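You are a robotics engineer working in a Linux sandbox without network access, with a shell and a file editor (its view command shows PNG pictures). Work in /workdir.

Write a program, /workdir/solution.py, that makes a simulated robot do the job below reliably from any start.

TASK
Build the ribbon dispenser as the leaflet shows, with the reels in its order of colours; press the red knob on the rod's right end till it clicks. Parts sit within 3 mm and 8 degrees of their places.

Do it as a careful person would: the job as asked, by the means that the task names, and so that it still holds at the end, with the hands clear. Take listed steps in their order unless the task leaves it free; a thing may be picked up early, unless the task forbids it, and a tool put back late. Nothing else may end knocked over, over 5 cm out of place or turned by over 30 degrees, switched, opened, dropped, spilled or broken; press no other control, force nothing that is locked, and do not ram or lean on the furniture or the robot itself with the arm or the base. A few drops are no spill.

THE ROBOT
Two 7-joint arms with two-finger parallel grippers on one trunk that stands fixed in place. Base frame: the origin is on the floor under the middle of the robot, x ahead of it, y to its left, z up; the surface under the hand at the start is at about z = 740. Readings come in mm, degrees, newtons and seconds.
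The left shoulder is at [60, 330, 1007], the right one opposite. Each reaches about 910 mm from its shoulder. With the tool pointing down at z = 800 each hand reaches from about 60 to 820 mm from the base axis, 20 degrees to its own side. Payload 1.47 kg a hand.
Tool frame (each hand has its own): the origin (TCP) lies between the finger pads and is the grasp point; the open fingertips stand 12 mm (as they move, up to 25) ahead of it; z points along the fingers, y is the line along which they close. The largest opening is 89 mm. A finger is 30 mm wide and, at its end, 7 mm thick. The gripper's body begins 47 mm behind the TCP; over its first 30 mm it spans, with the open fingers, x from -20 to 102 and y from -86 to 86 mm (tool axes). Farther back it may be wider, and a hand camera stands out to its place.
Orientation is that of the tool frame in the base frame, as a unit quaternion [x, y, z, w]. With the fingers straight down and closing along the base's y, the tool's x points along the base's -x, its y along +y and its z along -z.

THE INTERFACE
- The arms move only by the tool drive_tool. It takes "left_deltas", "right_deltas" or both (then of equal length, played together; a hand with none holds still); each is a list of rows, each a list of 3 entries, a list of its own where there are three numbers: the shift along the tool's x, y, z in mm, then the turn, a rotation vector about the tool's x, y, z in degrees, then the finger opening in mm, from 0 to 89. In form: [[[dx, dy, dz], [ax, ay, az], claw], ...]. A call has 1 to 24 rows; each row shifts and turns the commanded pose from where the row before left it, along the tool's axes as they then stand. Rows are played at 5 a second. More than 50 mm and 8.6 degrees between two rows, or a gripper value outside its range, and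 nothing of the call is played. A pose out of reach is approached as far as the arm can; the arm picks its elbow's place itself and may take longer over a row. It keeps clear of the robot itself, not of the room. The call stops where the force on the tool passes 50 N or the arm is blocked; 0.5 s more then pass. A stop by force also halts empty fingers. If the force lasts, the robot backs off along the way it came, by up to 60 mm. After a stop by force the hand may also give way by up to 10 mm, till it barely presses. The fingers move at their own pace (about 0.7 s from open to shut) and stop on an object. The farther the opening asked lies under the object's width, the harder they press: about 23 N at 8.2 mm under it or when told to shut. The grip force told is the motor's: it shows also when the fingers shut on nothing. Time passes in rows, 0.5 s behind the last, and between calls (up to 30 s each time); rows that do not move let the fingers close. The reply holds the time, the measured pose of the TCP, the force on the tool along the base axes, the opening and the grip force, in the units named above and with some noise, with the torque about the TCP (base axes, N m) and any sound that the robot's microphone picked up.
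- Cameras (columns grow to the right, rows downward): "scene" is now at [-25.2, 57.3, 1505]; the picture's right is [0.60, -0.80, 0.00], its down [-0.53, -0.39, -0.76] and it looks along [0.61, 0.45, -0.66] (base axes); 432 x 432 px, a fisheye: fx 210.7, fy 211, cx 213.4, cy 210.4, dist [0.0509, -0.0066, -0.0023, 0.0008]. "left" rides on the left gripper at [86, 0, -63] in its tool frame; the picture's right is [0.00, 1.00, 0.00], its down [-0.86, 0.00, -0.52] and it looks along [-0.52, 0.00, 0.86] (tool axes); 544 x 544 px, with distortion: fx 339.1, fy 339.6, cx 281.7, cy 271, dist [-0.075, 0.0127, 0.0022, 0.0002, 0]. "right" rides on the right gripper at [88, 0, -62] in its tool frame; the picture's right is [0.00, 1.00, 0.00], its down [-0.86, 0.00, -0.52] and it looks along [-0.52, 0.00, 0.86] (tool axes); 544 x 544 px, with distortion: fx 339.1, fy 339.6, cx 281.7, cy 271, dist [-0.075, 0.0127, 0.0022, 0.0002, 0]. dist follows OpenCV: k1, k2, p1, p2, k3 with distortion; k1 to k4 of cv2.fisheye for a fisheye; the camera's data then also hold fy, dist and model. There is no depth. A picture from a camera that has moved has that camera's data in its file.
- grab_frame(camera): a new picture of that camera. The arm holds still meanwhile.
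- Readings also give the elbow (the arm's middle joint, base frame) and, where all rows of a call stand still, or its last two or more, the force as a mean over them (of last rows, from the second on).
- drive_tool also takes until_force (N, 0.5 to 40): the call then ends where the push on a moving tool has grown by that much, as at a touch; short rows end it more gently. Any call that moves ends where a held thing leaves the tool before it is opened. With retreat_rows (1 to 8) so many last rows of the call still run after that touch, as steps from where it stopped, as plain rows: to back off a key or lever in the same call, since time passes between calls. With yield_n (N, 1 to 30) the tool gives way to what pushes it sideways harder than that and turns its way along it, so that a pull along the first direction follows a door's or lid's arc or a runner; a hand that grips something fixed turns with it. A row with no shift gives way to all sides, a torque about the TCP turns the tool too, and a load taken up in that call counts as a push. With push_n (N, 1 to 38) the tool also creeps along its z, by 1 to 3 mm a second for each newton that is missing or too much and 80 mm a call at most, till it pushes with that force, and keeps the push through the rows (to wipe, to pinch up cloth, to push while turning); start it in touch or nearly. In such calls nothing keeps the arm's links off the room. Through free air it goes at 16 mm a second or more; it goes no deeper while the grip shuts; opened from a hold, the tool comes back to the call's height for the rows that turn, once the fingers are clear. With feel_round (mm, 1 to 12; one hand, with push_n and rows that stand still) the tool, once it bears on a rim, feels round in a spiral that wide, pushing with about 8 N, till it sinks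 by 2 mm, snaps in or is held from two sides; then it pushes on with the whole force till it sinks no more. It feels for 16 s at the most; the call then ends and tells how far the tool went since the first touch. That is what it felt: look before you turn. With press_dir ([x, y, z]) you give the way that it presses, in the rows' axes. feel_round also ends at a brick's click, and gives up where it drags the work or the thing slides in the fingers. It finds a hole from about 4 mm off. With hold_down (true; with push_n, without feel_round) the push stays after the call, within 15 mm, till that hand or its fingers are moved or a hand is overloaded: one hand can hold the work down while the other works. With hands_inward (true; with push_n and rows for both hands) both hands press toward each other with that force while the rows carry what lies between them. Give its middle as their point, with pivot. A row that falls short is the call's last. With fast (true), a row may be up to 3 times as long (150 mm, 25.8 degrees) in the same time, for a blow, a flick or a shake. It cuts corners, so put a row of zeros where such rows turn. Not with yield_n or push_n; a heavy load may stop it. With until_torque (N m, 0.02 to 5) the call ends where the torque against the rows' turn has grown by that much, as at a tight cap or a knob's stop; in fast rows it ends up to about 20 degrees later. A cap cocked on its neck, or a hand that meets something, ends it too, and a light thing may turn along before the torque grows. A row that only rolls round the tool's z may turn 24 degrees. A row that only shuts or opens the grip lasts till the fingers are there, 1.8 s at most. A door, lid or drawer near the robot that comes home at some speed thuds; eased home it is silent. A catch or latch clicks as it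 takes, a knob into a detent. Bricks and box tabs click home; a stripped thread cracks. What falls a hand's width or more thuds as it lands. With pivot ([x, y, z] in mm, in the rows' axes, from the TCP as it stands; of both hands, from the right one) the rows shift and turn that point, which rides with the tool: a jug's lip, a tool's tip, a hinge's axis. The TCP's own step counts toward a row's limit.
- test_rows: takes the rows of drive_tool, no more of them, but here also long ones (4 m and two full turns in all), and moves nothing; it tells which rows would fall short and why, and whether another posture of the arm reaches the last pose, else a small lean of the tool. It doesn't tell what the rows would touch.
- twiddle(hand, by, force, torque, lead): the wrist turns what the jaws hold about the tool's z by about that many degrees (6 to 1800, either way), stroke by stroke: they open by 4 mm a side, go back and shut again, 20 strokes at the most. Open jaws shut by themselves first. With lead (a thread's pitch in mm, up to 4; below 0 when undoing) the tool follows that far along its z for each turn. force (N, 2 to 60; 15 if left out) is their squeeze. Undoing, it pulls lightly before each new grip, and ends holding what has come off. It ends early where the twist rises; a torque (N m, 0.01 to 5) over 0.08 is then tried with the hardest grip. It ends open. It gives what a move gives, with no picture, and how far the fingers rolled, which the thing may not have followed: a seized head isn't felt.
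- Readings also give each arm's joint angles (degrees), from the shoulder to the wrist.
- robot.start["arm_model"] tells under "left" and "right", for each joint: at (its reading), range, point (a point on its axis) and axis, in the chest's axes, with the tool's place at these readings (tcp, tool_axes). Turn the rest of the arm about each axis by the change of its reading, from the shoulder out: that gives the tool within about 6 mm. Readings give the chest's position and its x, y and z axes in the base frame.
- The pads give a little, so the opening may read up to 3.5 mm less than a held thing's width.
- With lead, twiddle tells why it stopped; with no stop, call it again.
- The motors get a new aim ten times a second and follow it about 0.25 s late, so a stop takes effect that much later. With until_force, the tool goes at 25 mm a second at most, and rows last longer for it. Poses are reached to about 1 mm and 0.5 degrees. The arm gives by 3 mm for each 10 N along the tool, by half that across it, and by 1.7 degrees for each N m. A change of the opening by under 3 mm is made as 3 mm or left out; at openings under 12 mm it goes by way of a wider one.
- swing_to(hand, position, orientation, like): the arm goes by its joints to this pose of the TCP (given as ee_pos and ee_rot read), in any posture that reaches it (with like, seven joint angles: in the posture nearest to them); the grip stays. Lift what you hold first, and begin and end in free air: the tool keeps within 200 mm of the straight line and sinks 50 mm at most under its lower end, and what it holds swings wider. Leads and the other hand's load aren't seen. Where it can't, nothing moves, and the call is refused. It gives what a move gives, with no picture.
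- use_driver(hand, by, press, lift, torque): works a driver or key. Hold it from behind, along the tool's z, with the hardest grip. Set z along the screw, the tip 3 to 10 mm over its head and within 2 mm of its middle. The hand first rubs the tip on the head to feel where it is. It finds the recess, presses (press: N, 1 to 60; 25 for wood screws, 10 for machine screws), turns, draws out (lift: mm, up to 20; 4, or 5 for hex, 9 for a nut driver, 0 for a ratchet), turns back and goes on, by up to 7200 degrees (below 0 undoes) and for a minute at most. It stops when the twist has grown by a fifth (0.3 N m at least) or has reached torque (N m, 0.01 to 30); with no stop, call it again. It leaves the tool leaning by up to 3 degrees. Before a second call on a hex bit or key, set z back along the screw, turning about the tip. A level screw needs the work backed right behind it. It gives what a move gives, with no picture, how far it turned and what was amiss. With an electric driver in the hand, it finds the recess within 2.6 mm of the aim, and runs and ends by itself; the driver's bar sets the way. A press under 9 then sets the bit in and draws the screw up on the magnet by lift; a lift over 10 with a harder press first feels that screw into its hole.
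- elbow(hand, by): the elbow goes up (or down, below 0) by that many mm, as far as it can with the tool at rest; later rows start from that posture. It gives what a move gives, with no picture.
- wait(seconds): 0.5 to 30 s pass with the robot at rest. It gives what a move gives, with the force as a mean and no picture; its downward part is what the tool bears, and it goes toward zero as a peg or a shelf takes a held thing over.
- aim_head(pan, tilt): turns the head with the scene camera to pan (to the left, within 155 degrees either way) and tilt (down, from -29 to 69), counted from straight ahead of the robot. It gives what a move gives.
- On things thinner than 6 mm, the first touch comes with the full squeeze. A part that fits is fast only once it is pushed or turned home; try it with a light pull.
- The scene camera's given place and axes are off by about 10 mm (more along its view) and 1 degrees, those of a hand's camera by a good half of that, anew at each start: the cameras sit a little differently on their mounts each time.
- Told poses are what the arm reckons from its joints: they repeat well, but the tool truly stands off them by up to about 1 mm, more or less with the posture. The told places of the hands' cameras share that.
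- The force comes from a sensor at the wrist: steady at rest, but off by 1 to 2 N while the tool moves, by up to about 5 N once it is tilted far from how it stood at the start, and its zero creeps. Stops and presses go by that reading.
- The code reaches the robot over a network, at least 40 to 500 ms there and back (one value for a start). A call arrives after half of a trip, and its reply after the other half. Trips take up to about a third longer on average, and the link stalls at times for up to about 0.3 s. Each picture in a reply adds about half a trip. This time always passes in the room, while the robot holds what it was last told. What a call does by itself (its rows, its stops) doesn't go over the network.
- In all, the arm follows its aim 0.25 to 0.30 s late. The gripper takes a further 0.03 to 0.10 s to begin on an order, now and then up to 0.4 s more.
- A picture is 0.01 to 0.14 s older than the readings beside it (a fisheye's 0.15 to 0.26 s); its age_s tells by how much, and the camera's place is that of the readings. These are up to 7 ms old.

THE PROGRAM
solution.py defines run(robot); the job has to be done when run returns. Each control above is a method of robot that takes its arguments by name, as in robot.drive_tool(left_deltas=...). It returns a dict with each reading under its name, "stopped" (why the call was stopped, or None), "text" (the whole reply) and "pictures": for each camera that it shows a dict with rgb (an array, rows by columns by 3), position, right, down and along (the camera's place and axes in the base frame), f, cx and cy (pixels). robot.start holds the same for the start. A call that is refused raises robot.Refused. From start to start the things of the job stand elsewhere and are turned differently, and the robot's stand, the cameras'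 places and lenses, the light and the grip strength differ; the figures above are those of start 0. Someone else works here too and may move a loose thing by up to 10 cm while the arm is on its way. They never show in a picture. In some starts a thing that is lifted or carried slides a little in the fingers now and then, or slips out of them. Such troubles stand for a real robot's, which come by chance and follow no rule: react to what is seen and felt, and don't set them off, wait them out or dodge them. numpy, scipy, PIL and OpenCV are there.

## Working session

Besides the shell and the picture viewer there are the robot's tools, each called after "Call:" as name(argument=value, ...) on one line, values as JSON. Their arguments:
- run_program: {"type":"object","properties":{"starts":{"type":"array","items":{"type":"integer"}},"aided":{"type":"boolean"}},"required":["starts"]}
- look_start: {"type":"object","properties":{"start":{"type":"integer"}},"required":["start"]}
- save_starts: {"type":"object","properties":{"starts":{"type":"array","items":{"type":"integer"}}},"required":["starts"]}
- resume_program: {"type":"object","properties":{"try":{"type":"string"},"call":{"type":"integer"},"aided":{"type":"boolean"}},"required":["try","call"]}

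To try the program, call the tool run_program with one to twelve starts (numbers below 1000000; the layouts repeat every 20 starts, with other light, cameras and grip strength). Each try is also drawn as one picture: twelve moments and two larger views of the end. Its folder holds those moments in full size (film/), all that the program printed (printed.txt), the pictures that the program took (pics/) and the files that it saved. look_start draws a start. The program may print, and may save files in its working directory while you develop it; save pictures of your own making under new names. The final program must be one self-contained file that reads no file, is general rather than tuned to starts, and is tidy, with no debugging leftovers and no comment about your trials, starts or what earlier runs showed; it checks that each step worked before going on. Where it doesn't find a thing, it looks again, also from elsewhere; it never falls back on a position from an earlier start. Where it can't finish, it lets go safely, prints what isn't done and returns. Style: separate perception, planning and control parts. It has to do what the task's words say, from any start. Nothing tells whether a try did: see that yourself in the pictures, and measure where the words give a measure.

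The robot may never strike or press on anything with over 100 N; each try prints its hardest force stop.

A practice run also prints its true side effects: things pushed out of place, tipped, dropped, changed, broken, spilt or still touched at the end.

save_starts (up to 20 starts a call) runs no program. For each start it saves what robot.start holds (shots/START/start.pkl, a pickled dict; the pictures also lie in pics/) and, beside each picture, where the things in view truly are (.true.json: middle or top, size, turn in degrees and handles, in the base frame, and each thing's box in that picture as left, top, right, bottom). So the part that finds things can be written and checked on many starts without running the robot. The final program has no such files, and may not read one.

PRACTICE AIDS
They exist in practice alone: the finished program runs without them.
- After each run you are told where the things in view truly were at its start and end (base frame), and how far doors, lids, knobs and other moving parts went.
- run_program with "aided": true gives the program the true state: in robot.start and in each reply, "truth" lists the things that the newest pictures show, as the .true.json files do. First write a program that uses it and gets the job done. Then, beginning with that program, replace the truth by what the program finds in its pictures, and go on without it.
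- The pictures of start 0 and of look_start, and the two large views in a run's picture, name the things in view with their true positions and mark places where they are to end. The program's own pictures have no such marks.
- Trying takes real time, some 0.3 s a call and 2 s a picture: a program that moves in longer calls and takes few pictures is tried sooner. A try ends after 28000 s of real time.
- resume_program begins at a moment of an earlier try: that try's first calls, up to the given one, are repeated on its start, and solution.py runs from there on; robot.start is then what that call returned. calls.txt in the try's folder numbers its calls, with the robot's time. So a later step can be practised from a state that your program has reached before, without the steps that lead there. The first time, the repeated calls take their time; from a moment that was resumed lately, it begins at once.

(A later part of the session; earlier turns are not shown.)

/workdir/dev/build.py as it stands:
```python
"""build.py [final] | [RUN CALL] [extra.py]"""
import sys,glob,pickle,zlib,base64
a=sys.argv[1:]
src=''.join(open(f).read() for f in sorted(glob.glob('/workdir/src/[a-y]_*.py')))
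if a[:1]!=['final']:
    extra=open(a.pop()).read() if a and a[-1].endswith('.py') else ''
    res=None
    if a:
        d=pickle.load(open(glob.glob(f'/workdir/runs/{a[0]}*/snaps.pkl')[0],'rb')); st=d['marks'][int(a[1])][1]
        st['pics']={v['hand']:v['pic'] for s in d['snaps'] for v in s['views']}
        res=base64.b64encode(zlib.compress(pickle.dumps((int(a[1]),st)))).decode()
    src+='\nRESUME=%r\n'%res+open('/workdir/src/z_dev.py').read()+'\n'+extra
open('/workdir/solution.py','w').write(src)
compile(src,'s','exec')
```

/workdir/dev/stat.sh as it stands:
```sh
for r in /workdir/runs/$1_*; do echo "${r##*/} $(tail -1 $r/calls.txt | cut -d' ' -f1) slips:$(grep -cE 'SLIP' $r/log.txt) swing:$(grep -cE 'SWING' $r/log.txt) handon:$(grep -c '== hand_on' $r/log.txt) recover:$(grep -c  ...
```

Call:
run_program(starts=[154,155,156,157,158,159,160,161,162,163,164,165], aided=true)

```text
start 154: the program ran to its end; ended at 986 s after 486 calls; force stops 0; side effects: none; picture: runs/034_start154/film.png
truly, at the start (base frame, mm): dispenser board middle [496.0, -43.0, 750.0], turned 178.0 degrees; end cheek middle [313.0, -229.0, 771.0], turned -2.0 degrees; reel divider middle [275.0, -213.0, 771.0], turned -2.0 degrees; reel divider middle [351.0, -215.0, 771.0], turned -2.0 degrees; reel divider middle [389.0, -216.0, 771.0], turned -2.0 degrees; reel divider middle [465.0, -219.0, 771.0], turned -2.0 degrees; end cheek middle [427.0, -233.0, 771.0], turned -2.0 degrees; ribbon reel middle [465.0, 170.0, 778.0], turned 2.0 degrees; ribbon reel middle [303.0, 163.0, 778.0], turned -178.0 degrees; ribbon reel middle [519.0, 172.0, 778.0], turned -178.0 degrees; ribbon reel middle [411.0, 168.0, 778.0], turned -178.0 degrees; ribbon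 reel middle [357.0, 165.0, 778.0], turned -178.0 degrees; reel rod middle [333.0, -4.0, 764.0], turned -159.0 degrees; guide bar middle [274.0, -30.0, 764.0], turned -159.0 degrees; rod knob middle [304.0, -19.0, 759.0], turned -159.0 degrees; upright holder middle [370.0, -216.0, 747.0], turned -2.0 degrees
truly, at the end (base frame, mm): dispenser board middle [496.0, -42.0, 750.0], turned -90.0 degrees; end cheek middle [492.0, -120.0, 771.0], turned -90.0 degrees; reel divider middle [507.0, 4.0, 771.0], turned -90.0 degrees; reel divider middle [507.0, -27.0, 771.0], turned -90.0 degrees; reel divider middle [507.0, -58.0, 771.0], turned -90.0 degrees; reel divider middle [507.0, -89.0, 771.0], turned -90.0 degrees; end cheek middle [493.0, 35.0, 771.0], turned -90.0 degrees; ribbon reel middle [507.0, 19.0, 784.0], turned 180.0 degrees; ribbon reel middle [507.0, -12.0, 784.0], turned 180.0 degrees; ribbon reel middle [507.0, -43.0, 784.0], turned -179.0 degrees; ribbon reel middle [507.0, -74.0, 784.0], turned 180.0 degrees; ribbon reel middle [507.0, -105.0, 784.0], turned 180.0 degrees; reel rod middle [507.0, -39.0, 783.0], turned 180.0 degrees; guide bar middle [466.0, -44.0, 767.0], turned 0.0 degrees; rod knob middle [506.0, -133.0, 783.0], turned 0.0 degrees; bobbin middle [302.0, -470.0, 759.0], turned 90.0 degrees
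truly, parts that move: teal mailer lid turns from 90 (shut) to 0 (open) degrees: -0 at the start, -0 to -0 on the way, -0 at the end; teal mailer right inner wall turns from 90 (shut) to 0 (open) degrees: -0 at the start, -0 to -0 on the way, -0 at the end; teal mailer right back ear turns from 90 (shut) to 0 (open) degrees: 0 at the start, 0 to 0 on the way, 0 at the end; teal mailer right lid wing turns from 90 (shut) to 0 (open) degrees: 0 at the start, 0 to 0 on the way, 0 at the end
[486 986] end real 1460 cpu 188

start 155: the program ran to its end; ended at 1025 s after 497 calls; force stops 0; side effects: none; picture: runs/034_start155/film.png
truly, at the start (base frame, mm): dispenser board middle [623.0, 115.0, 750.0], turned -79.0 degrees; end cheek middle [523.0, -106.0, 771.0], turned 8.0 degrees; reel divider middle [484.0, -96.0, 771.0], turned 8.0 degrees; reel divider middle [559.0, -86.0, 771.0], turned 8.0 degrees; reel divider middle [597.0, -80.0, 771.0], turned 8.0 degrees; reel divider middle [672.0, -70.0, 771.0], turned 8.0 degrees; end cheek middle [636.0, -90.0, 771.0], turned 8.0 degrees; ribbon reel middle [639.0, 296.0, 778.0], turned 3.0 degrees; ribbon reel middle [477.0, 286.0, 778.0], turned -177.0 degrees; ribbon reel middle [693.0, 299.0, 778.0], turned -177.0 degrees; ribbon reel middle [585.0, 293.0, 778.0], turned -177.0 degrees; ribbon reel middle [531.0, 290.0, 778.0], turned -177.0 degrees; reel rod middle [515.0, 94.0, 764.0], turned 171.0 degrees; guide bar middle [451.0, 102.0, 764.0], turned 170.0 degrees; rod knob middle [483.0, 97.0, 759.0], turned 171.0 degrees; upright holder middle [578.0, -83.0, 747.0], turned 8.0 degrees
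truly, at the end (base frame, mm): dispenser board middle [626.0, 72.0, 750.0], turned -74.0 degrees; end cheek middle [644.0, -4.0, 771.0], turned -73.0 degrees; reel divider middle [624.0, 119.0, 771.0], turned -74.0 degrees; reel divider middle [632.0, 89.0, 771.0], turned -74.0 degrees; reel divider middle [641.0, 60.0, 771.0], turned 106.0 degrees; reel divider middle [650.0, 30.0, 771.0], turned -74.0 degrees; end cheek middle [600.0, 145.0, 771.0], turned -73.0 degrees; ribbon reel middle [619.0, 133.0, 784.0], turned -164.0 degrees; ribbon reel middle [628.0, 103.0, 784.0], turned -164.0 degrees; ribbon reel middle [636.0, 75.0, 784.0], turned 19.0 degrees; ribbon reel middle [645.0, 45.0, 784.0], turned -164.0 degrees; ribbon reel middle [654.0, 16.0, 784.0], turned 16.0 degrees; reel rod middle [635.0, 77.0, 784.0], turned -164.0 degrees; guide bar middle [596.0, 62.0, 767.0], turned 16.0 degrees; rod knob middle [662.0, -13.0, 784.0], turned 17.0 degrees; bobbin middle [452.0, -370.0, 759.0], turned 90.0 degrees
truly, parts that move: teal mailer right inner wall turns from 90 (shut) to 0 (open) degrees: -0 at the start, -0 to -0 on the way, -0 at the end
[497 1025] end real 1623 cpu 206

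start 156: the program ran to its end; ended at 968 s after 467 calls; force stops 0; side effects: none; picture: runs/034_start156/film.png
truly, at the start (base frame, mm): dispenser board middle [473.0, 139.0, 750.0], turned -76.0 degrees; end cheek middle [362.0, -103.0, 771.0], turned -2.0 degrees; reel divider middle [324.0, -87.0, 771.0], turned -2.0 degrees; reel divider middle [400.0, -89.0, 771.0], turned -2.0 degrees; reel divider middle [438.0, -91.0, 771.0], turned -2.0 degrees; reel divider middle [514.0, -94.0, 771.0], turned -2.0 degrees; end cheek middle [475.0, -107.0, 771.0], turned -2.0 degrees; ribbon reel middle [495.0, 295.0, 778.0], turned -1.0 degrees; ribbon reel middle [334.0, 299.0, 778.0], turned 179.0 degrees; ribbon reel middle [549.0, 294.0, 778.0], turned 179.0 degrees; ribbon reel middle [441.0, 297.0, 778.0], turned 179.0 degrees; ribbon reel middle [387.0, 298.0, 778.0], turned 179.0 degrees; reel rod middle [343.0, 112.0, 764.0], turned 171.0 degrees; guide bar middle [279.0, 119.0, 764.0], turned 171.0 degrees; rod knob middle [311.0, 114.0, 759.0], turned 171.0 degrees; upright holder middle [419.0, -90.0, 747.0], turned -2.0 degrees
truly, at the end (base frame, mm): dispenser board middle [473.0, 139.0, 750.0], turned -76.0 degrees; end cheek middle [489.0, 63.0, 771.0], turned -75.0 degrees; reel divider middle [473.0, 187.0, 771.0], turned -76.0 degrees; reel divider middle [480.0, 157.0, 771.0], turned -76.0 degrees; reel divider middle [488.0, 127.0, 771.0], turned -76.0 degrees; reel divider middle [496.0, 97.0, 771.0], turned -76.0 degrees; end cheek middle [450.0, 213.0, 771.0], turned -76.0 degrees; ribbon reel middle [469.0, 201.0, 784.0], turned -166.0 degrees; ribbon reel middle [477.0, 172.0, 784.0], turned -166.0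 degrees; ribbon reel middle [484.0, 141.0, 784.0], turned -116.0 degrees; ribbon reel middle [492.0, 112.0, 784.0], turned 14.0 degrees; ribbon reel middle [499.0, 81.0, 784.0], turned -166.0 degrees; reel rod middle [483.0, 144.0, 783.0], turned -165.0 degrees; guide bar middle [444.0, 130.0, 767.0], turned 15.0 degrees; rod knob middle [507.0, 53.0, 783.0], turned -166.0 degrees; bobbin middle [302.0, -370.0, 759.0], turned 90.0 degrees
truly, parts that move: teal mailer right lid wing turns from 90 (shut) to 0 (open) degrees: 0 at the start, 0 to 0 on the way, 0 at the end; teal mailer right inner wall turns from 90 (shut) to 0 (open) degrees: -0 at the start, -0 to -0 on the way, -0 at the end; teal mailer right wall top turns from 90 (shut) to 0 (open) degrees: -0 at the start, -0 to -0 on the way, -0 at the end
[467 968] end real 1415 cpu 172

start 157: the program ran to its end; ended at 1549 s after 688 calls; force stops 0; side effects: none; picture: runs/034_start157/film.png
truly, at the start (base frame, mm): dispenser board middle [639.0, 86.0, 750.0], turned -80.0 degrees; end cheek middle [465.0, -148.0, 771.0], turned -21.0 degrees; reel divider middle [435.0, -120.0, 771.0], turned -21.0 degrees; reel divider middle [506.0, -148.0, 771.0], turned -21.0 degrees; reel divider middle [541.0, -162.0, 771.0], turned -21.0 degrees; reel divider middle [612.0, -190.0, 771.0], turned -21.0 degrees; end cheek middle [571.0, -190.0, 771.0], turned -21.0 degrees; ribbon reel middle [636.0, 259.0, 778.0], turned 5.0 degrees; ribbon reel middle [474.0, 246.0, 778.0], turned -175.0 degrees; ribbon reel middle [690.0, 263.0, 778.0], turned -175.0 degrees; ribbon reel middle [582.0, 255.0, 778.0], turned -175.0 degrees; ribbon reel middle [528.0, 250.0, 778.0],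 turned -175.0 degrees; reel rod middle [478.0, 79.0, 764.0], turned 151.0 degrees; guide bar middle [421.0, 107.0, 764.0], turned 151.0 degrees; rod knob middle [449.0, 92.0, 759.0], turned 151.0 degrees; upright holder middle [524.0, -155.0, 747.0], turned -21.0 degrees
truly, at the end (base frame, mm): dispenser board middle [610.0, 46.0, 750.0], turned -82.0 degrees; end cheek middle [617.0, -31.0, 771.0], turned -81.0 degrees; reel divider middle [615.0, 93.0, 771.0], turned -82.0 degrees; reel divider middle [619.0, 63.0, 771.0], turned 98.0 degrees; reel divider middle [623.0, 32.0, 771.0], turned -82.0 degrees; reel divider middle [628.0, 1.0, 771.0], turned -82.0 degrees; end cheek middle [595.0, 122.0, 771.0], turned -82.0 degrees; ribbon reel middle [612.0, 107.0, 784.0], turned -172.0 degrees; ribbon reel middle [617.0, 78.0, 784.0], turned -172.0 degrees; ribbon reel middle [621.0, 47.0, 784.0], turned 8.0 degrees; ribbon reel middle [625.0, 16.0, 784.0], turned -172.0 degrees; ribbon reel middle [630.0, -15.0, 784.0], turned -172.0 degrees; reel rod middle [620.0, 50.0, 783.0], turned -172.0 degrees; guide bar middle [579.0, 41.0, 767.0], turned 8.0 degrees; rod knob middle [634.0, -43.0, 783.0], turned -172.0 degrees; bobbin middle [452.0, -420.0, 759.0], turned 90.0 degrees
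truly, parts that move: teal mailer right front ear turns from 90 (shut) to 0 (open) degrees: -0 at the start, -0 to -0 on the way, -0 at the end
[688 1549] end real 2031 cpu 352

start 158: the program ran to its end; ended at 1028 s after 494 calls; force stops 0; side effects: none; picture: runs/034_start158/film.png
truly, at the start (base frame, mm): dispenser board middle [528.0, 0.0, 750.0], turned -88.0 degrees; end cheek middle [427.0, -196.0, 771.0], turned 9.0 degrees; reel divider middle [388.0, -186.0, 771.0], turned 9.0 degrees; reel divider middle [463.0, -175.0, 771.0], turned 9.0 degrees; reel divider middle [500.0, -169.0, 771.0], turned 9.0 degrees; reel divider middle [575.0, -158.0, 771.0], turned 9.0 degrees; end cheek middle [540.0, -178.0, 771.0], turned 9.0 degrees; ribbon reel middle [612.0, 232.0, 778.0], turned 3.0 degrees; ribbon reel middle [450.0, 223.0, 778.0], turned -177.0 degrees; ribbon reel middle [666.0, 235.0, 778.0], turned -177.0 degrees; ribbon reel middle [558.0, 229.0, 778.0], turned -177.0 degrees; ribbon reel middle [504.0, 226.0, 778.0], turned -177.0 degrees; reel rod middle [442.0, 39.0, 764.0], turned -174.0 degrees; guide bar middle [378.0, 30.0, 764.0], turned -174.0 degrees; rod knob middle [410.0, 33.0, 759.0], turned -174.0 degrees; upright holder middle [481.0, -172.0, 747.0], turned 9.0 degrees
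truly, at the end (base frame, mm): dispenser board middle [529.0, -5.0, 750.0], turned -88.0 degrees; end cheek middle [528.0, -82.0, 771.0], turned -87.0 degrees; reel divider middle [539.0, 41.0, 771.0], turned -88.0 degrees; reel divider middle [540.0, 11.0, 771.0], turned -88.0 degrees; reel divider middle [541.0, -20.0, 771.0], turned -88.0 degrees; reel divider middle [542.0, -51.0, 771.0], turned -88.0 degrees; end cheek middle [523.0, 73.0, 771.0], turned -88.0 degrees; ribbon reel middle [538.0, 56.0, 784.0], turned -178.0 degrees; ribbon reel middle [539.0, 25.0, 784.0], turned -178.0 degrees; ribbon reel middle [540.0, -4.0, 784.0], turned 160.0 degrees; ribbon reel middle [541.0, -35.0, 784.0], turned -178.0 degrees; ribbon reel middle [542.0, -66.0, 784.0], turned -178.0 degrees; reel rod middle [540.0, -2.0, 784.0], turned -178.0 degrees; guide bar middle [498.0, -7.0, 767.0], turned 2.0 degrees; rod knob middle [543.0, -96.0, 784.0], turned 5.0 degrees; bobbin middle [352.0, -420.0, 759.0], turned 90.0 degrees
truly, parts that move: teal mailer right inner wall turns from 90 (shut) to 0 (open) degrees: -0 at the start, -0 to -0 on the way, -0 at the end
[494 1028] end real 1525 cpu 181

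start 159: the program ran to its end; ended at 1300 s after 591 calls; force stops 0; side effects: none; picture: runs/034_start159/film.png
truly, at the start (base frame, mm): dispenser board middle [581.0, 134.0, 750.0], turned -179.0 degrees; end cheek middle [441.0, -108.0, 771.0], turned 14.0 degrees; reel divider middle [400.0, -102.0, 771.0], turned 14.0 degrees; reel divider middle [474.0, -84.0, 771.0], turned 14.0 degrees; reel divider middle [511.0, -75.0, 771.0], turned 14.0 degrees; reel divider middle [585.0, -57.0, 771.0], turned 14.0 degrees; end cheek middle [551.0, -81.0, 771.0], turned 14.0 degrees; ribbon reel middle [538.0, 367.0, 778.0], turned 29.0 degrees; ribbon reel middle [397.0, 289.0, 778.0], turned -151.0 degrees; ribbon reel middle [586.0, 394.0, 778.0], turned -151.0 degrees; ribbon reel middle [491.0, 341.0, 778.0], turned -151.0 degrees; ribbon reel middle [444.0, 315.0, 778.0], turned -151.0 degrees; reel rod middle [432.0, 116.0, 764.0], turned -168.0 degrees; guide bar middle [370.0, 100.0, 764.0], turned -168.0 degrees; rod knob middle [401.0, 106.0, 759.0], turned -168.0 degrees; reel holder middle [491.0, 341.0, 747.0], turned 29.0 degrees
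truly, at the end (base frame, mm): dispenser board middle [537.0, 86.0, 750.0], turned -90.0 degrees; end cheek middle [533.0, 8.0, 771.0], turned -90.0 degrees; reel divider middle [548.0, 131.0, 771.0], turned -90.0 degrees; reel divider middle [549.0, 100.0, 771.0], turned -90.0 degrees; reel divider middle [549.0, 70.0, 771.0], turned -90.0 degrees; reel divider middle [549.0, 39.0, 771.0], turned -90.0 degrees; end cheek middle [533.0, 164.0, 771.0], turned -90.0 degrees; ribbon reel middle [548.0, 146.0, 784.0], turned 180.0 degrees; ribbon reel middle [548.0, 115.0, 784.0], turned 180.0 degrees; ribbon reel middle [548.0, 85.0, 784.0], turned 2.0 degrees; ribbon reel middle [548.0, 55.0, 784.0], turned -180.0 degrees; ribbon reel middle [548.0, 23.0, 784.0], turned 180.0 degrees; reel rod middle [548.0, 89.0, 784.0], turned 180.0 degrees; guide bar middle [506.0, 87.0, 767.0], turned 0.0 degrees; rod knob middle [547.0, -5.0, 784.0], turned 1.0 degrees; thimble middle [392.0, -440.0, 751.0], turned 90.0 degrees
[591 1300] end real 1757 cpu 206

start 160: the program ran to its end; ended at 897 s after 473 calls; force stops 0; side effects: none; picture: runs/034_start160/film.png
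truly, at the start (base frame, mm): dispenser board middle [458.0, 187.0, 750.0], turned 71.0 degrees; end cheek middle [352.0, -88.0, 771.0], turned -5.0 degrees; reel divider middle [316.0, -70.0, 771.0], turned -5.0 degrees; reel divider middle [392.0, -77.0, 771.0], turned -5.0 degrees; reel divider middle [429.0, -80.0, 771.0], turned -5.0 degrees; reel divider middle [505.0, -87.0, 771.0], turned -5.0 degrees; end cheek middle [466.0, -98.0, 771.0], turned -5.0 degrees; ribbon reel middle [527.0, 353.0, 778.0], turned -3.0 degrees; ribbon reel middle [365.0, 363.0, 778.0], turned 177.0 degrees; ribbon reel middle [581.0, 350.0, 778.0], turned 177.0 degrees; ribbon reel middle [473.0, 357.0, 778.0], turned 177.0 degrees; ribbon reel middle [419.0, 360.0, 778.0], turned 177.0 degrees; reel rod middle [309.0, 137.0, 764.0], turned -177.0 degrees; guide bar middle [245.0, 130.0, 764.0], turned -177.0 degrees; rod knob middle [277.0, 132.0, 759.0], turned -177.0 degrees; upright holder middle [411.0, -78.0, 747.0], turned -5.0 degrees
truly, at the end (base frame, mm): dispenser board middle [459.0, 166.0, 750.0], turned -82.0 degrees; end cheek middle [466.0, 89.0, 771.0], turned -82.0 degrees; reel divider middle [464.0, 213.0, 771.0], turned 98.0 degrees; reel divider middle [468.0, 182.0, 771.0], turned -82.0 degrees; reel divider middle [472.0, 152.0, 771.0], turned -82.0 degrees; reel divider middle [477.0, 122.0, 771.0], turned -82.0 degrees; end cheek middle [445.0, 243.0, 771.0], turned -82.0 degrees; ribbon reel middle [462.0, 227.0, 784.0], turned -172.0 degrees; ribbon reel middle [466.0, 197.0, 784.0], turned 8.0 degrees; ribbon reel middle [470.0, 167.0, 784.0], turned 8.0 degrees; ribbon reel middle [474.0, 137.0, 784.0], turned -172.0 degrees; ribbon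 reel middle [478.0, 106.0, 784.0], turned -172.0 degrees; reel rod middle [470.0, 170.0, 784.0], turned -173.0 degrees; guide bar middle [428.0, 163.0, 767.0], turned 8.0 degrees; rod knob middle [482.0, 77.0, 784.0], turned -174.0 degrees; teal mailer right wall top middle [347.0, 518.0, 741.0], turned to -0.0 degrees (shut 90.0, open 0.0)
truly, parts that move: teal mailer right lid wing turns from 90 (shut) to 0 (open) degrees: 0 at the start, 0 to 0 on the way, 0 at the end; teal mailer right inner wall turns from 90 (shut) to 0 (open) degrees: -0 at the start, -0 to -0 on the way, -0 at the end; teal mailer right wall top turns from 90 (shut) to 0 (open) degrees: -0 at the start, -0 to -0 on the way, -0 at the end
[473 896] end real 1438 cpu 174

start 161: the program ran to its end; ended at 874 s after 475 calls; force stops 0; side effects: none; picture: runs/034_start161/film.png
truly, at the start (base frame, mm): dispenser board middle [543.0, 64.0, 750.0], turned -71.0 degrees; end cheek middle [414.0, -155.0, 771.0], turned 6.0 degrees; reel divider middle [375.0, -144.0, 771.0], turned 6.0 degrees; reel divider middle [450.0, -136.0, 771.0], turned 6.0 degrees; reel divider middle [488.0, -131.0, 771.0], turned 6.0 degrees; reel divider middle [563.0, -123.0, 771.0], turned 6.0 degrees; end cheek middle [527.0, -142.0, 771.0], turned 6.0 degrees; ribbon reel middle [571.0, 263.0, 778.0], turned -10.0 degrees; ribbon reel middle [412.0, 292.0, 778.0], turned 170.0 degrees; ribbon reel middle [625.0, 254.0, 778.0], turned 170.0 degrees; ribbon reel middle [518.0, 273.0, 778.0], turned 170.0 degrees; ribbon reel middle [465.0, 282.0, 778.0], turned 170.0 degrees; reel rod middle [417.0, 101.0, 764.0], turned -166.0 degrees; guide bar middle [356.0, 83.0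, 764.0], turned -166.0 degrees; rod knob middle [387.0, 90.0, 759.0], turned -166.0 degrees; reel holder middle [518.0, 273.0, 747.0], turned -10.0 degrees
truly, at the end (base frame, mm): dispenser board middle [544.0, 65.0, 750.0], turned -71.0 degrees; end cheek middle [565.0, -9.0, 771.0], turned -71.0 degrees; reel divider middle [539.0, 113.0, 771.0], turned -71.0 degrees; reel divider middle [549.0, 83.0, 771.0], turned -71.0 degrees; reel divider middle [559.0, 54.0, 771.0], turned -71.0 degrees; reel divider middle [570.0, 25.0, 771.0], turned -71.0 degrees; end cheek middle [515.0, 137.0, 771.0], turned -71.0 degrees; ribbon reel middle [535.0, 126.0, 784.0], turned -161.0 degrees; ribbon reel middle [544.0, 97.0, 784.0], turned -161.0 degrees; ribbon reel middle [554.0, 68.0, 784.0], turned 174.0 degrees; ribbon reel middle [564.0, 39.0, 784.0], turned 19.0 degrees; ribbon reel middle [574.0, 10.0, 784.0], turned -161.0 degrees; reel rod middle [553.0, 71.0, 783.0], turned -161.0 degrees; guide bar middle [515.0, 54.0, 767.0], turned 19.0 degrees; rod knob middle [584.0, -18.0, 783.0], turned 19.0 degrees; bobbin middle [352.0, -370.0, 759.0], turned 90.0 degrees
[475 874] end real 1351 cpu 162

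start 162: the program ran to its end; ended at 964 s after 524 calls; force stops 0; side effects: none; picture: runs/034_start162/film.png
truly, at the start (base frame, mm): dispenser board middle [480.0, -6.0, 750.0], turned 52.0 degrees; end cheek middle [293.0, -220.0, 771.0], turned -9.0 degrees; reel divider middle [257.0, -199.0, 771.0], turned -9.0 degrees; reel divider middle [333.0, -211.0, 771.0], turned -9.0 degrees; reel divider middle [370.0, -217.0, 771.0], turned -9.0 degrees; reel divider middle [445.0, -228.0, 771.0], turned -9.0 degrees; end cheek middle [405.0, -237.0, 771.0], turned -9.0 degrees; ribbon reel middle [520.0, 202.0, 778.0], turned -10.0 degrees; ribbon reel middle [360.0, 229.0, 778.0], turned 170.0 degrees; ribbon reel middle [573.0, 193.0, 778.0], turned 170.0 degrees; ribbon reel middle [467.0, 211.0, 778.0], turned 170.0 degrees; ribbon reel middle [414.0, 220.0, 778.0], turned 170.0 degrees; reel rod middle [320.0, 5.0, 764.0], turned -170.0 degrees; guide bar middle [257.0, -9.0, 764.0], turned -170.0 degrees; rod knob middle [289.0, -3.0, 759.0], turned -170.0 degrees; upright holder middle [351.0, -214.0, 747.0], turned -9.0 degrees
truly, at the end (base frame, mm): dispenser board middle [481.0, -7.0, 750.0], turned -90.0 degrees; end cheek middle [477.0, -84.0, 771.0], turned -90.0 degrees; reel divider middle [492.0, 39.0, 771.0], turned -90.0 degrees; reel divider middle [492.0, 9.0, 771.0], turned -90.0 degrees; reel divider middle [492.0, -22.0, 771.0], turned -90.0 degrees; reel divider middle [492.0, -53.0, 771.0], turned -90.0 degrees; end cheek middle [477.0, 71.0, 771.0], turned -90.0 degrees; ribbon reel middle [492.0, 53.0, 784.0], turned -180.0 degrees; ribbon reel middle [492.0, 24.0, 784.0], turned 177.0 degrees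; ribbon reel middle [492.0, -7.0, 784.0], turned 1.0 degrees; ribbon reel middle [492.0, -38.0, 784.0], turned 0.0 degrees; ribbon reel middle [492.0, -68.0, 784.0], turned -180.0 degrees; reel rod middle [491.0, -4.0, 784.0], turned -180.0 degrees; guide bar middle [450.0, -8.0, 767.0], turned 0.0 degrees; rod knob middle [491.0, -98.0, 784.0], turned 179.0 degrees; bobbin middle [302.0, -470.0, 759.0], turned 90.0 degrees
truly, parts that move: teal mailer lid turns from 90 (shut) to 0 (open) degrees: -0 at the start, -0 to -0 on the way, -0 at the end; teal mailer right inner wall turns from 90 (shut) to 0 (open) degrees: -0 at the start, -0 to -0 on the way, -0 at the end; teal mailer right outer wall turns from 90 (shut) to 0 (open) degrees: -0 at the start, -0 to -0 on the way, -0 at the end; teal mailer right back ear turns from 90 (shut) to 0 (open) degrees: 0 at the start, 0 to 0 on the way, 0 at the end; teal mailer right lid wing turns from 90 (shut) to 0 (open) degrees: 0 at the start, 0 to 0 on the way, 0 at the end
[524 964] end real 1441 cpu 192

start 163: the program ran to its end; ended at 903 s after 471 calls; force stops 0; side effects: none; picture: runs/034_start163/film.png
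truly, at the start (base frame, mm): dispenser board middle [534.0, 140.0, 750.0], turned -179.0 degrees; end cheek middle [406.0, -115.0, 771.0], turned -19.0 degrees; reel divider middle [375.0, -89.0, 771.0], turned -19.0 degrees; reel divider middle [447.0, -113.0, 771.0], turned -19.0 degrees; reel divider middle [483.0, -125.0, 771.0], turned -19.0 degrees; reel divider middle [555.0, -149.0, 771.0], turned -19.0 degrees; end cheek middle [514.0, -151.0, 771.0], turned -19.0 degrees; ribbon reel middle [541.0, 306.0, 778.0], turned 17.0 degrees; ribbon reel middle [387.0, 258.0, 778.0], turned -163.0 degrees; ribbon reel middle [593.0, 322.0, 778.0], turned -163.0 degrees; ribbon reel middle [490.0, 290.0, 778.0], turned -163.0 degrees; ribbon reel middle [438.0, 274.0, 778.0], turned -163.0 degrees; reel rod middle [388.0, 86.0, 764.0], turned 168.0 degrees; guide bar middle [325.0, 97.0, 764.0], turned 168.0 degrees; rod knob middle [357.0, 90.0, 759.0], turned 168.0 degrees; upright holder middle [465.0, -119.0, 747.0], turned -19.0 degrees
truly, at the end (base frame, mm): dispenser board middle [504.0, 120.0, 750.0], turned -90.0 degrees; end cheek middle [500.0, 42.0, 771.0], turned -90.0 degrees; reel divider middle [514.0, 166.0, 771.0], turned 91.0 degrees; reel divider middle [515.0, 135.0, 771.0], turned -90.0 degrees; reel divider middle [515.0, 104.0, 771.0], turned -90.0 degrees; reel divider middle [515.0, 73.0, 771.0], turned -89.0 degrees; end cheek middle [499.0, 197.0, 771.0], turned -90.0 degrees; ribbon reel middle [514.0, 181.0, 784.0], turned -180.0 degrees; ribbon reel middle [514.0, 150.0, 784.0], turned -180.0 degrees; ribbon reel middle [515.0, 120.0, 784.0], turned 0.0 degrees; ribbon reel middle [515.0, 88.0, 784.0], turned -180.0 degrees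; ribbon reel middle [515.0, 57.0, 784.0], turned -180.0 degrees; reel rod middle [514.0, 122.0, 783.0], turned -180.0 degrees; guide bar middle [472.0, 121.0, 767.0], turned 0.0 degrees; rod knob middle [515.0, 28.0, 783.0], turned 180.0 degrees; bobbin middle [352.0, -370.0, 759.0], turned 90.0 degrees
truly, parts that move: teal mailer right inner wall turns from 90 (shut) to 0 (open) degrees: -0 at the start, -0 to -0 on the way, -0 at the end; teal mailer right back ear turns from 90 (shut) to 0 (open) degrees: 0 at the start, 0 to 0 on the way, 0 at the end; teal mailer right lid wing turns from 90 (shut) to 0 (open) degrees: 0 at the start, 0 to 0 on the way, 0 at the end
[471 903] end real 1443 cpu 176

start 164: the program ran to its end; ended at 937 s after 481 calls; force stops 0; side effects: none; picture: runs/034_start164/film.png
truly, at the start (base frame, mm): dispenser board middle [490.0, 156.0, 750.0], turned -28.0 degrees; end cheek middle [316.0, -102.0, 771.0], turned 3.0 degrees; reel divider middle [277.0, -90.0, 771.0], turned 3.0 degrees; reel divider middle [353.0, -85.0, 771.0], turned 3.0 degrees; reel divider middle [391.0, -83.0, 771.0], turned 3.0 degrees; reel divider middle [466.0, -79.0, 771.0], turned 3.0 degrees; end cheek middle [429.0, -96.0, 771.0], turned 3.0 degrees; ribbon reel middle [479.0, 335.0, 778.0], turned -17.0 degrees; ribbon reel middle [325.0, 384.0, 778.0], turned 163.0 degrees; ribbon reel middle [531.0, 319.0, 778.0], turned 162.0 degrees; ribbon reel middle [428.0, 351.0, 778.0], turned 163.0 degrees; ribbon reel middle [376.0, 368.0, 778.0], turned 163.0 degrees; reel rod middle [311.0, 121.0, 764.0], turned -170.0 degrees; guide bar middle [248.0, 107.0, 764.0], turned -170.0 degrees; reel holder middle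 [428.0, 351.0, 747.0], turned -17.0 degrees; upright holder middle [372.0, -84.0, 747.0], turned 3.0 degrees
truly, at the end (base frame, mm): dispenser board middle [476.0, 137.0, 750.0], turned -90.0 degrees; end cheek middle [471.0, 60.0, 771.0], turned -91.0 degrees; reel divider middle [487.0, 184.0, 771.0], turned -90.0 degrees; reel divider middle [487.0, 153.0, 771.0], turned -90.0 degrees; reel divider middle [487.0, 122.0, 771.0], turned -90.0 degrees; reel divider middle [487.0, 91.0, 771.0], turned -90.0 degrees; end cheek middle [473.0, 215.0, 771.0], turned -91.0 degrees; ribbon reel middle [487.0, 198.0, 784.0], turned 180.0 degrees; ribbon reel middle [487.0, 168.0, 784.0], turned 0.0 degrees; ribbon reel middle [487.0, 137.0, 784.0], turned 0.0 degrees; ribbon reel middle [487.0, 106.0, 784.0], turned 180.0 degrees; ribbon reel middle [486.0, 75.0, 784.0], turned 180.0 degrees; reel rod middle [487.0, 140.0, 783.0], turned 179.0 degrees; guide bar middle [445.0, 138.0, 767.0], turned -1.0 degrees; rod knob middle [485.0, 46.0, 783.0], turned 179.0 degrees; teal mailer right wall top middle [347.0, 518.0, 741.0], turned to -0.0 degrees (shut 90.0, open 0.0)
truly, parts that move: teal mailer right inner wall turns from 90 (shut) to 0 (open) degrees: -0 at the start, -0 to -0 on the way, -0 at the end; teal mailer right lid wing turns from 90 (shut) to 0 (open) degrees: 0 at the start, 0 to 0 on the way, 0 at the end; teal mailer right wall top turns from 90 (shut) to 0 (open) degrees: -0 at the start, -0 to -0 on the way, -0 at the end
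[481 937] end real 1423 cpu 160

start 165: the program ran to its end; ended at 915 s after 471 calls; force stops 0; side effects: none; picture: runs/034_start165/film.png
truly, at the start (base frame, mm): dispenser board middle [496.0, 69.0, 750.0], turned 84.0 degrees; end cheek middle [400.0, -172.0, 771.0], turned -6.0 degrees; reel divider middle [364.0, -153.0, 771.0], turned -6.0 degrees; reel divider middle [440.0, -161.0, 771.0], turned -6.0 degrees; reel divider middle [478.0, -166.0, 771.0], turned -6.0 degrees; reel divider middle [553.0, -174.0, 771.0], turned -6.0 degrees; end cheek middle [514.0, -185.0, 771.0], turned -6.0 degrees; ribbon reel middle [508.0, 214.0, 778.0], turned -4.0 degrees; ribbon reel middle [347.0, 226.0, 778.0], turned 176.0 degrees; ribbon reel middle [562.0, 210.0, 778.0], turned 176.0 degrees; ribbon reel middle [455.0, 218.0, 778.0], turned 176.0 degrees; ribbon reel middle [401.0, 222.0, 778.0], turned 176.0 degrees; reel rod middle [381.0, 17.0, 764.0], turned -170.0 degrees; guide bar middle [319.0, 2.0, 764.0], turned -170.0 degrees; rod knob middle [350.0, 8.0, 759.0], turned -169.0 degrees; reel holder middle [455.0, 218.0, 747.0], turned -4.0 degrees
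truly, at the end (base frame, mm): dispenser board middle [498.0, 68.0, 750.0], turned -91.0 degrees; end cheek middle [493.0, -10.0, 771.0], turned -91.0 degrees; reel divider middle [510.0, 114.0, 771.0], turned -91.0 degrees; reel divider middle [510.0, 83.0, 771.0], turned -91.0 degrees; reel divider middle [509.0, 52.0, 771.0], turned -90.0 degrees; reel divider middle [509.0, 21.0, 771.0], turned -91.0 degrees; end cheek middle [495.0, 145.0, 771.0], turned -91.0 degrees; ribbon reel middle [510.0, 129.0, 784.0], turned 179.0 degrees; ribbon reel middle [509.0, 98.0, 784.0], turned 179.0 degrees; ribbon reel middle [509.0, 67.0, 784.0], turned 178.0 degrees; ribbon reel middle [509.0, 36.0, 784.0], turned 179.0 degrees; ribbon reel middle [509.0, 5.0, 784.0], turned 179.0 degrees; reel rod middle [509.0, 70.0, 784.0], turned 180.0 degrees; guide bar middle [467.0, 68.0, 767.0], turned -1.0 degrees; rod knob middle [508.0, -24.0, 784.0], turned 179.0 degrees; bobbin middle [352.0, -420.0, 759.0], turned 90.0 degrees
truly, parts that move: teal mailer right inner wall turns from 90 (shut) to 0 (open) degrees: -0 at the start, -0 to -0 on the way, -0 at the end; teal mailer right back ear turns from 90 (shut) to 0 (open) degrees: 0 at the start, 0 to 0 on the way, 0 at the end; teal mailer right lid wing turns from 90 (shut) to 0 (open) degrees: 0 at the start, 0 to 0 on the way, 0 at the end
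[471 915] end real 1436 cpu 179
```

```bash
cd /workdir; sh dev/stat.sh 034 | grep -E "15[579]|162|158"; for s in 157 159 162; do echo "--- $s"; grep -E "SLIP|seek|SWING|shove|== (hand_on|search|recover|set_down)|sees.*False|gauge.*False|follow.*False|gauge.* rod" runs/034_start$s/log.txt | cut -c1-170; done
```

```text
034_start155 497 slips:0 swing:0 handon:0 recover:0 search:0 false:0 recon:1 rodgauges:2 knobgauges:1 gauges:15 squeezes:4
034_start157 688 slips:2 swing:0 handon:1 recover:7 search:0 false:0 recon:0 rodgauges:1 knobgauges:1 gauges:14 squeezes:4
034_start158 494 slips:0 swing:0 handon:0 recover:0 search:0 false:1 recon:0 rodgauges:2 knobgauges:1 gauges:15 squeezes:4
034_start159 591 slips:1 swing:0 handon:1 recover:1 search:0 false:1 recon:0 rodgauges:3 knobgauges:1 gauges:17 squeezes:4
034_start162 524 slips:1 swing:0 handon:0 recover:1 search:1 false:3 recon:0 rodgauges:1 knobgauges:1 gauges:14 squeezes:4
--- 157
[69 129] SLIPPED right [631. -30. 856.] stopped in row 14 (right hand): the held thing left the tool; the commanded pose is now the measured one
[69 129] == recover cheek real 259 cpu 34
[69 129] == set_down real 259 cpu 34
[86 162] seek [76, 79, 83, 86] cheek teal True [699.5  26.9 743. ] x [ 0.01 -0.01  1.  ] z [ 0.07 -1.   -0.01] agree 0.77 truth [700.  27. 743.]
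[86 162] == shove cheek real 307 cpu 47
[86 162] shove left from [671.  72. 766.] by [  6. -32.   0.] heading -80
[92 203] == recover cheek real 352 cpu 58
[107 231] seek [97, 100, 104, 107] cheek teal True [706.5   7.7 743.3] x [-0.01  0.01  1.  ] z [ 0.44 -0.9   0.01] agree 0.82 truth [707.   7. 743.]
[107 231] == shove cheek real 393 cpu 71
[107 231] shove left from [684.  58. 766.] by [ -0. -33.   0.] heading -90
[113 272] == recover cheek real 438 cpu 83
[129 304] seek [119, 122, 126, 129] cheek teal True [712.3  -5.5 743. ] x [0. 0. 1.] z [ 0.69 -0.73  0.  ] agree 0.71 truth [712.  -6. 743.]
[129 304] == shove cheek real 482 cpu 97
[129 304] shove right from [681. -54. 766.] by [ 6. 32.  0.] heading 80
[135 344] == recover cheek real 522 cpu 109
[151 378] seek [140, 143, 148, 151] cheek teal True [716.1  18.7 743.1] x [-0.  0.  1.] z [ 0.77 -0.64  0.  ] agree 0.87 truth [716.  19. 743.]
[151 378] == shove cheek real 574 cpu 122
[151 378] shove left from [693.  77. 766.] by [ -0. -33.   0.] heading -90
[157 419] == recover cheek real 616 cpu 134
[172 448] seek [162, 165, 169, 172] cheek teal True [716.9   9.  743.1] x [-0.    0.01  1.  ] z [ 0.83 -0.56  0.01] agree 0.87 truth [717.   9. 743.]
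[172 448] == shove cheek real 672 cpu 148
[172 448] shove left from [684.  61. 766.] by [  6. -32.   0.] heading -80
[178 494] == recover cheek real 738 cpu 164
[194 524] seek [184, 187, 191, 194] cheek teal True [722.1   1.3 742.9] x [-0.  0.  1.] z [ 0.88 -0.47  0.01] agree 0.84 truth [723.   1. 743.]
[208 563] == hand_on cheek real 837 cpu 180
[504 1145] SLIPPED left [562. 166. 886.] stopped in row 8 (left hand): the held thing left the tool; the commanded pose is now the measured one
[504 1145] == recover reel real 1685 cpu 275
[504 1145] == set_down real 1685 cpu 275
[520 1176] seek [510, 513, 517, 520] reel blue True [565.4 182.9 768.4] x [-1.   -0.08 -0.  ] z [-0. -0.  1.] agree 0.74 truth [566. 183. 768.]
[579 1322] gauge [578, 579] rod True [ 0.54 -0.09  0.48 -0.   -0.6  -0.1 ] agree 0.46 0.47
--- 159
[124 263] SLIPPED right [545. 140. 836.] None
[124 263] == recover divider real 417 cpu 49
[124 263] == set_down real 417 cpu 49
[142 301] seek [131, 134, 139, 142] divider None True [639.9 103.2 742.2] x [-0.01  0.    1.  ] z [-0.77  0.64 -0.01] agree 0.60 truth [640. 103. 743.]
[154 336] == hand_on divider real 491 cpu 59
[378 824] sees [378] reel False [-0.04  0.05 -0.03  0.   -0.21 -0.21] agree 0.26
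[439 975] gauge [438, 439] rod True [-0.06 -0.02  1.36 -0.   -0.35  0.03] agree 0.46 0.59
[456 1002] gauge [455, 456] rod True [-0.   -0.09  1.13 -0.   -0.23 -0.01] agree 0.51 0.53
[483 1053] gauge [482, 483] rod True [-0.47 -0.25  3.13  0.   -1.32 -0.12] agree 0.41 0.62
--- 162
[36 61] follow [36] board False [479.5  -6.3 740.4] yaw 51.7 moved [0. 0. 0.] agree 0.01 slack [-0.    0.01  0.07  0.01  0.04 -0.  ]
[36 61] sees [36] board False [0. 0. 0. 0. 0. 0.] agree 0.01
[40 65] follow [40] board False [479.5  -6.3 740.4] yaw 51.7 moved [0. 0. 0.] agree 0.03 slack [-0.    0.01  0.06  0.    0.01 -0.  ]
[40 65] == search board real 166 cpu 32
[321 567] SLIPPED left [478. 116. 871.] stopped in row 9 (left hand): the held thing left the tool; the commanded pose is now the measured one
[321 567] == recover reel real 895 cpu 112
[321 567] == set_down real 895 cpu 112
[337 592] seek [327, 330, 334, 337] reel green True [479.7 140.9 768.3] x [ 0.89 -0.47 -0.01] z [ 0.01 -0.    1.  ] agree 0.83 truth [479. 141. 768.]
[418 761] gauge [417, 418] rod True [ 0.44  0.05 -1.39  0.    0.68 -0.13] agree 0.56 0.30
```

```bash
cd /workdir; for r in 032_start134 032_start138 034_start155 034_start158 034_start159; do echo "--- $r"; awk '/gauge.* rod /{f=1} /== fetch knob/{f=0} f' runs/$r/log.txt | grep -E "gauge|follow|  l " | awk '/gauge/{print; next} /follow/{printf "      board %s\n", $0; next} {print}' | sed -E 's/ slack.*//; s/\{[^}]*\}//; s/ w [0-9.]+//; s/stopped in row/row/; s/\(left hand.*//; s/follow \[[0-9, ]*\] board//' | cut -c1-130 | awk '/gauge/{g++} {if(g<2 || /gauge/) print}' | tail -n +1 | grep -vE "^\s+board.*yaw.*moved \[ ?-?0\.[0-9]* +-?0\.[0-9]* +-?0\.[0-9]* *\]" ; done
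```

```text
--- 032_start134
[386 802] gauge [385, 386] rod True [ 1.12  0.5   0.56 -0.    0.98  0.41] agree 0.52 0.74
[387 806]   l 2  p [506.3 244.3 793. ] e [-0.3  0.4  0.2  0.3  0.  -0.1] F [-0.4  0.2 -0.1] 
[392 813]   l 6  p [506.4 218.4 792.9] e [-0.3 -0.5  0.1 -0.2 -0.2  0.3] F [-0.6  0.4 -0.2] 
[394 817]   l 7  p [507.4 188.1 792.8] e [0.5 0.2 0.  0.2 0.3 0.3] F [-0.5  0.3 -0.4] 
[396 822]   l 7  p [507.6 156.8 793.2] e [ 0.6 -0.1  0.4 -0.2  0.1 -0.1] F [-0.7  0.3 -0.2] 
[398 826]   l 7  p [507.3 125.1 792.9] e [ 0.1 -0.8  0.1 -0.1 -0.2 -0. ] F [-0.8  0.1  0.4] 
[400 830]   l 7  p [507.5  95.6 792.7] e [ 0.1  0.7 -0.1  0.3  0.  -0.1] F [-0.6  2.7  0.3] 
      board [401 830]  True [497.1 -46.4 740.2] yaw -89.8 moved [ 1.46  0.13 -0.11] agree 0.60
[402 833]   l 7  p [507.5  81.7 792.8] e [-0.  17.8  0.   0.3  0.2 -0.1] F [-0.5  0.4  0.2] STOP row 4 
[404 840]   l 22  p [507.8 241.4 793.7] e [-0.1 -0.3  0.9 -0.2  0.  -0.3] F [-0.7  0.1 -0.2] 
[405 841]   l 2  p [507.9 241.6 792.3] e [-0.  -0.1 -0.5 -0.2  0.   0.2] F [-0.5  0.2 -0.4] 
[409 844] gauge [408, 409] rod True [ 1.01  0.09  0.07 -0.    1.28  0.15] agree 0.40 0.75
--- 032_start138
[354 726] gauge [353, 354] rod True [ 0.87  0.03 -2.6   0.    0.95  0.  ] agree 0.47 0.58
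[355 730]   l 2  p [524.7 288.2 790.5] e [ 0.5 -0.2  0.3 -0.2  0.   0.3] F [0.4 0.3 0. ] 
[360 736]   l 6  p [525.1 263.5 790.2] e [-0.2  0.1  0.   0.3 -0.1  0. ] F [0.  1.7 0.5] 
      board [361 736]  True [525.9  -5.1 740.1] yaw -86.9 moved [ 5.15 -0.74  0.12] agree 0.55
[362 741]   l 4  p [521.3 283.2 790.5] e [-0.   0.2  0.3 -0.2  0.   0.1] F [ 0.1 -0.1  0.1] 
[363 742]   l 2  p [521.3 283.  790.5] e [ 0.1 -0.   0.5 -0.2  0.   0.1] F [0.2 0.  0.2] 
[367 744] gauge [366, 367] rod True [ 1.29  0.08 -2.54  0.    0.68  0.04] agree 0.44 0.51
--- 034_start155
[372 770] gauge [371, 372] rod True [ 0.52 -0.13 -0.47 -0.    0.05 -0.1 ] agree 0.64 0.56
[373 774]   l 2  p [551.1 355.4 790.6] e [ 0.4 -0.6  0.6 -0.  -0.3 -0.1] F [ 0.2  0.1 -0.6] 
[374 775]   l 2  p [553.7 347.8 789.5] e [ 0.5  0.5 -0.5  0.1  0.2 -0.1] F [ 0.2  0.1 -0.4] 
[375 776]   l 2  p [552.5 347.5 790.2] e [-0.7  0.2  0.2  0.1  0.2 -0.1] F [-0.2 -0.1 -0.5] 
[376 777]   l 2  p [553.6 347.8 790.2] e [ 0.4  0.5  0.2 -0.  -0.3 -0.1] F [ 0.1 -0.3 -0.5] 
[377 778]   l 2  p [552.6 347.1 790.1] e [-0.6 -0.2  0.1 -0.  -0.3 -0.1] F [ 0.3 -0.2 -0.4] 
[382 785]   l 4  p [557.7 331.8 790.5] e [-0.  -0.2  0.5  0.1  0.3  0.3] F [-0.6  1.9 -0.4] 
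      board [383 785]  True [623.5  72.6 740.4] yaw -73.6 moved [ 4.71  0.21 -0.12] agree 0.58
[384 788]   l 4  p [552.2 351.9 790. ] e [-0.7  0.3 -0.   0.1  0.2 -0. ] F [ 0.3  0.  -0.1] 
[385 790]   l 2  p [552.9 351.  790.3] e [ 0.2 -0.6  0.5 -0.  -0.3 -0. ] F [ 0.5 -0.2 -0.4] 
      board [389 792]  True [622.1  72.8 740.4] yaw -73.6 moved [-0.65 -1.26 -0.06] agree 0.75
[389 792] gauge [388, 389] rod True [ 0.61 -0.17 -0.66 -0.    0.09 -0.1 ] agree 0.64 0.56
--- 034_start158
[369 774] gauge [368, 369] rod True [ 0.58 -0.05 -2.05 -0.    1.11 -0.02] agree 0.52 0.33
[370 778]   l 2  p [525.2 288.4 789.6] e [-0.4  0.2  0.7 -0.1 -0.1  0. ] F [ 0.8  0.2 -0.3] 
[371 779]   l 2  p [526.6 278.7 789.1] e [ 0.6 -0.5  0.2 -0.1 -0.1  0. ] F [ 0.2  0.2 -0.8] 
[372 780]   l 2  p [526.1 279.8 789. ] e [ 0.1  0.6  0.1  0.4  0.3 -0. ] F [ 0.5  0.2 -0.7] 
[373 782]   l 2  p [525.9 278.8 788.7] e [-0.1 -0.4 -0.2 -0.1 -0.1  0. ] F [ 0.1 -0.3 -0.8] 
      board [377 785]  True [529.7  -0.2 739.9] yaw -88.2 moved [ 0.6   1.46 -0.86] agree 0.67
[378 789]   l 4  p [526.8 263.9 788.7] e [ 0.1  0.7 -0.2 -0.1 -0.1  0. ] F [ 0.5  1.5 -0.4] 
      board [379 789]  True [530.   -4.7 739.9] yaw -88.2 moved [ 4.42  0.21 -0.09] agree 0.59
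[380 793]   l 4  p [532.2 282.4 788.5] e [ 0.  -0.8 -0.4 -0.2  0.3 -0. ] F [ 0.3  0.2 -0.6] 
[381 794]   l 2  p [532.4 283.3 788.6] e [ 0.1  0.1 -0.4  0.3 -0.2 -0. ] F [ 0.3  0.5 -0.6] 
[385 797] gauge [384, 385] rod True [ 0.31 -0.12 -0.66 -0.   -0.37  0.15] agree 0.49 0.26
--- 034_start159
[439 975] gauge [438, 439] rod True [-0.06 -0.02  1.36 -0.   -0.35  0.03] agree 0.46 0.59
[440 980]   l 2  p [544.5 381.2 787.9] e [-0.1  0.3  0.1  0.1  0.  -0.3] F [-0.7  1.   0. ] 
[441 981]   l 2  p [544.2 371.4 788.1] e [-0.5 -0.5  0.3 -0.4  0.   0.2] F [-0.6  0.9 -0.1] 
[442 983]   l 2  p [545.1 372.3 788.1] e [0.4 0.4 0.3 0.2 0.1 0.3] F [-0.6  1.1  0.2] 
[443 984]   l 2  p [544.7 371.8 787.8] e [-0.  -0.1 -0.   0.1  0.2 -0.3] F [-0.4  1.1 -0.1] 
[444 986]   l 2  p [544.8 371.8 787.8] e [ 0.1 -0.1 -0.   0.2  0.1  0.2] F [-0.8  0.7 -0.2] 
[449 993]   l 4  p [544.9 356.7 787.6] e [-0.   0.8 -0.2 -0.4  0.  -0.1] F [-0.3  2.5  0.1] 
      board [450 993]  True [536.8  87.1 739.7] yaw -89.8 moved [ 6.31 -0.07 -0.18] agree 0.57
[451 997]   l 4  p [546.8 373.6 787.5] e [ 0.3 -0.5 -0.3  0.2 -0.4 -0.2] F [-0.6  0.8  0.2] 
[452 999]   l 2  p [546.8 374.2 787.8] e [ 0.2  0.2 -0.1  0.1  0.2  0.3] F [-0.9  0.6  0.2] 
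[456 1002] gauge [455, 456] rod True [-0.   -0.09  1.13 -0.   -0.23 -0.01] agree 0.51 0.53
[483 1053] gauge [482, 483] rod True [-0.47 -0.25  3.13  0.   -1.32 -0.12] agree 0.41 0.62
```

```bash
cd /workdir; python3 dev/build.py final; cp -r src src_v10; cp solution.py final_v10.py; diff final_v9.py final_v10.py; echo "--- leftovers:"; grep -nE "print\(|open\(|truth|pickle|DEV|TODO|debug|start [0-9]|trial|earlier" solution.py; echo "--- long lines: $(awk 'length>120' solution.py | wc -l)"; python3 -m pyflakes solution.py 2>&1 | head -5; echo "--- comments:"; grep -nE "^\s*#|  # " solution.py | grep -v "# ----" | sed -E 's/^([0-9]+):.*# /\1 /' | cut -c1-130 | head -90
```

```text
2504c2504
<         knob = self.scene.the("knob")
---
>         rod, knob = self.scene.the("rod"), self.scene.the("knob")
2514a2515
>             rod.put(self.board, ROD_PLACE, ON_BOARD["rod"])
--- leftovers:
2584:        print(f"Stopped: {trouble}. Not done: {', '.join(job.undone()) or 'nothing else'}.")
--- long lines: 0
python3.13: No module named pyflakes
--- comments:
17 Geometry
111 Models: the shapes of the things, and of the hand
114 from slot to slot on the board
115 the slots lie this far behind the board's middle
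119 the rod's height over the table
120 the cheeks' outer faces, from the board's middle
123 where the rod's head meets its shaft
125 half a finger's width
347 a leaflet and its stand: y runs up the sheet, z out of it
349 The seats of each holder: the kinds of part that a seat may hold, and the seat's place.
389 Perception, first half: pictures, and fitting shapes to their edges
674 Perception, second half: finding the things and keeping track of them
677 the mesh of maps of the table
925 The cameras
944 The board and the holders
1043 Keeping track
1246 The leaflets
1273 Planning: grasps, vantages, routes, and a site for the board
1282 the board's yaw when its front is turned to the robot
1283 of a tool that takes or places something
1284 a grasp that costs this much would touch something else
1285 a grasp that costs this much is not tried
1286 where a part is handed on, over the table
1416 A knob that stands on its bore is taken aslant, with a corner of each finger pointing at the table.
1432 the hand leans away from the reels
1434 Where a part that lies badly can be pinched: the point between the fingers, the ways across, the width, how far the
1435 fingertips go past the point, and a cost, which is high where little room is left for the other hand to take over.
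1486 poses of a tool at which taking something has failed
1769 Control: driving the arms
1787 for each hand that holds something, how wide that is
1788 how many snaps and clicks have been heard
1928 The job
1933 by how much a look is turned aside from try to try
1934 how far back a hand stops to look before it grips
1935 how far a tool may stand off its reading
1945 From a part's place on the board: where it waits to be gauged, from how far to the side it is watched there, the
1946 height from which it is lowered, and the shifts by which it is tried till it goes in.
1952 by which the rod and the knob are tried
1953 What it costs if this hand places a kind of part, and what handing a part on costs.
1958 Shut fingers behind the rod's head and behind the knob.
1994 Moving and looking
2135 Taking and putting
2412 The steps of the leaflet
2541 The whole
```

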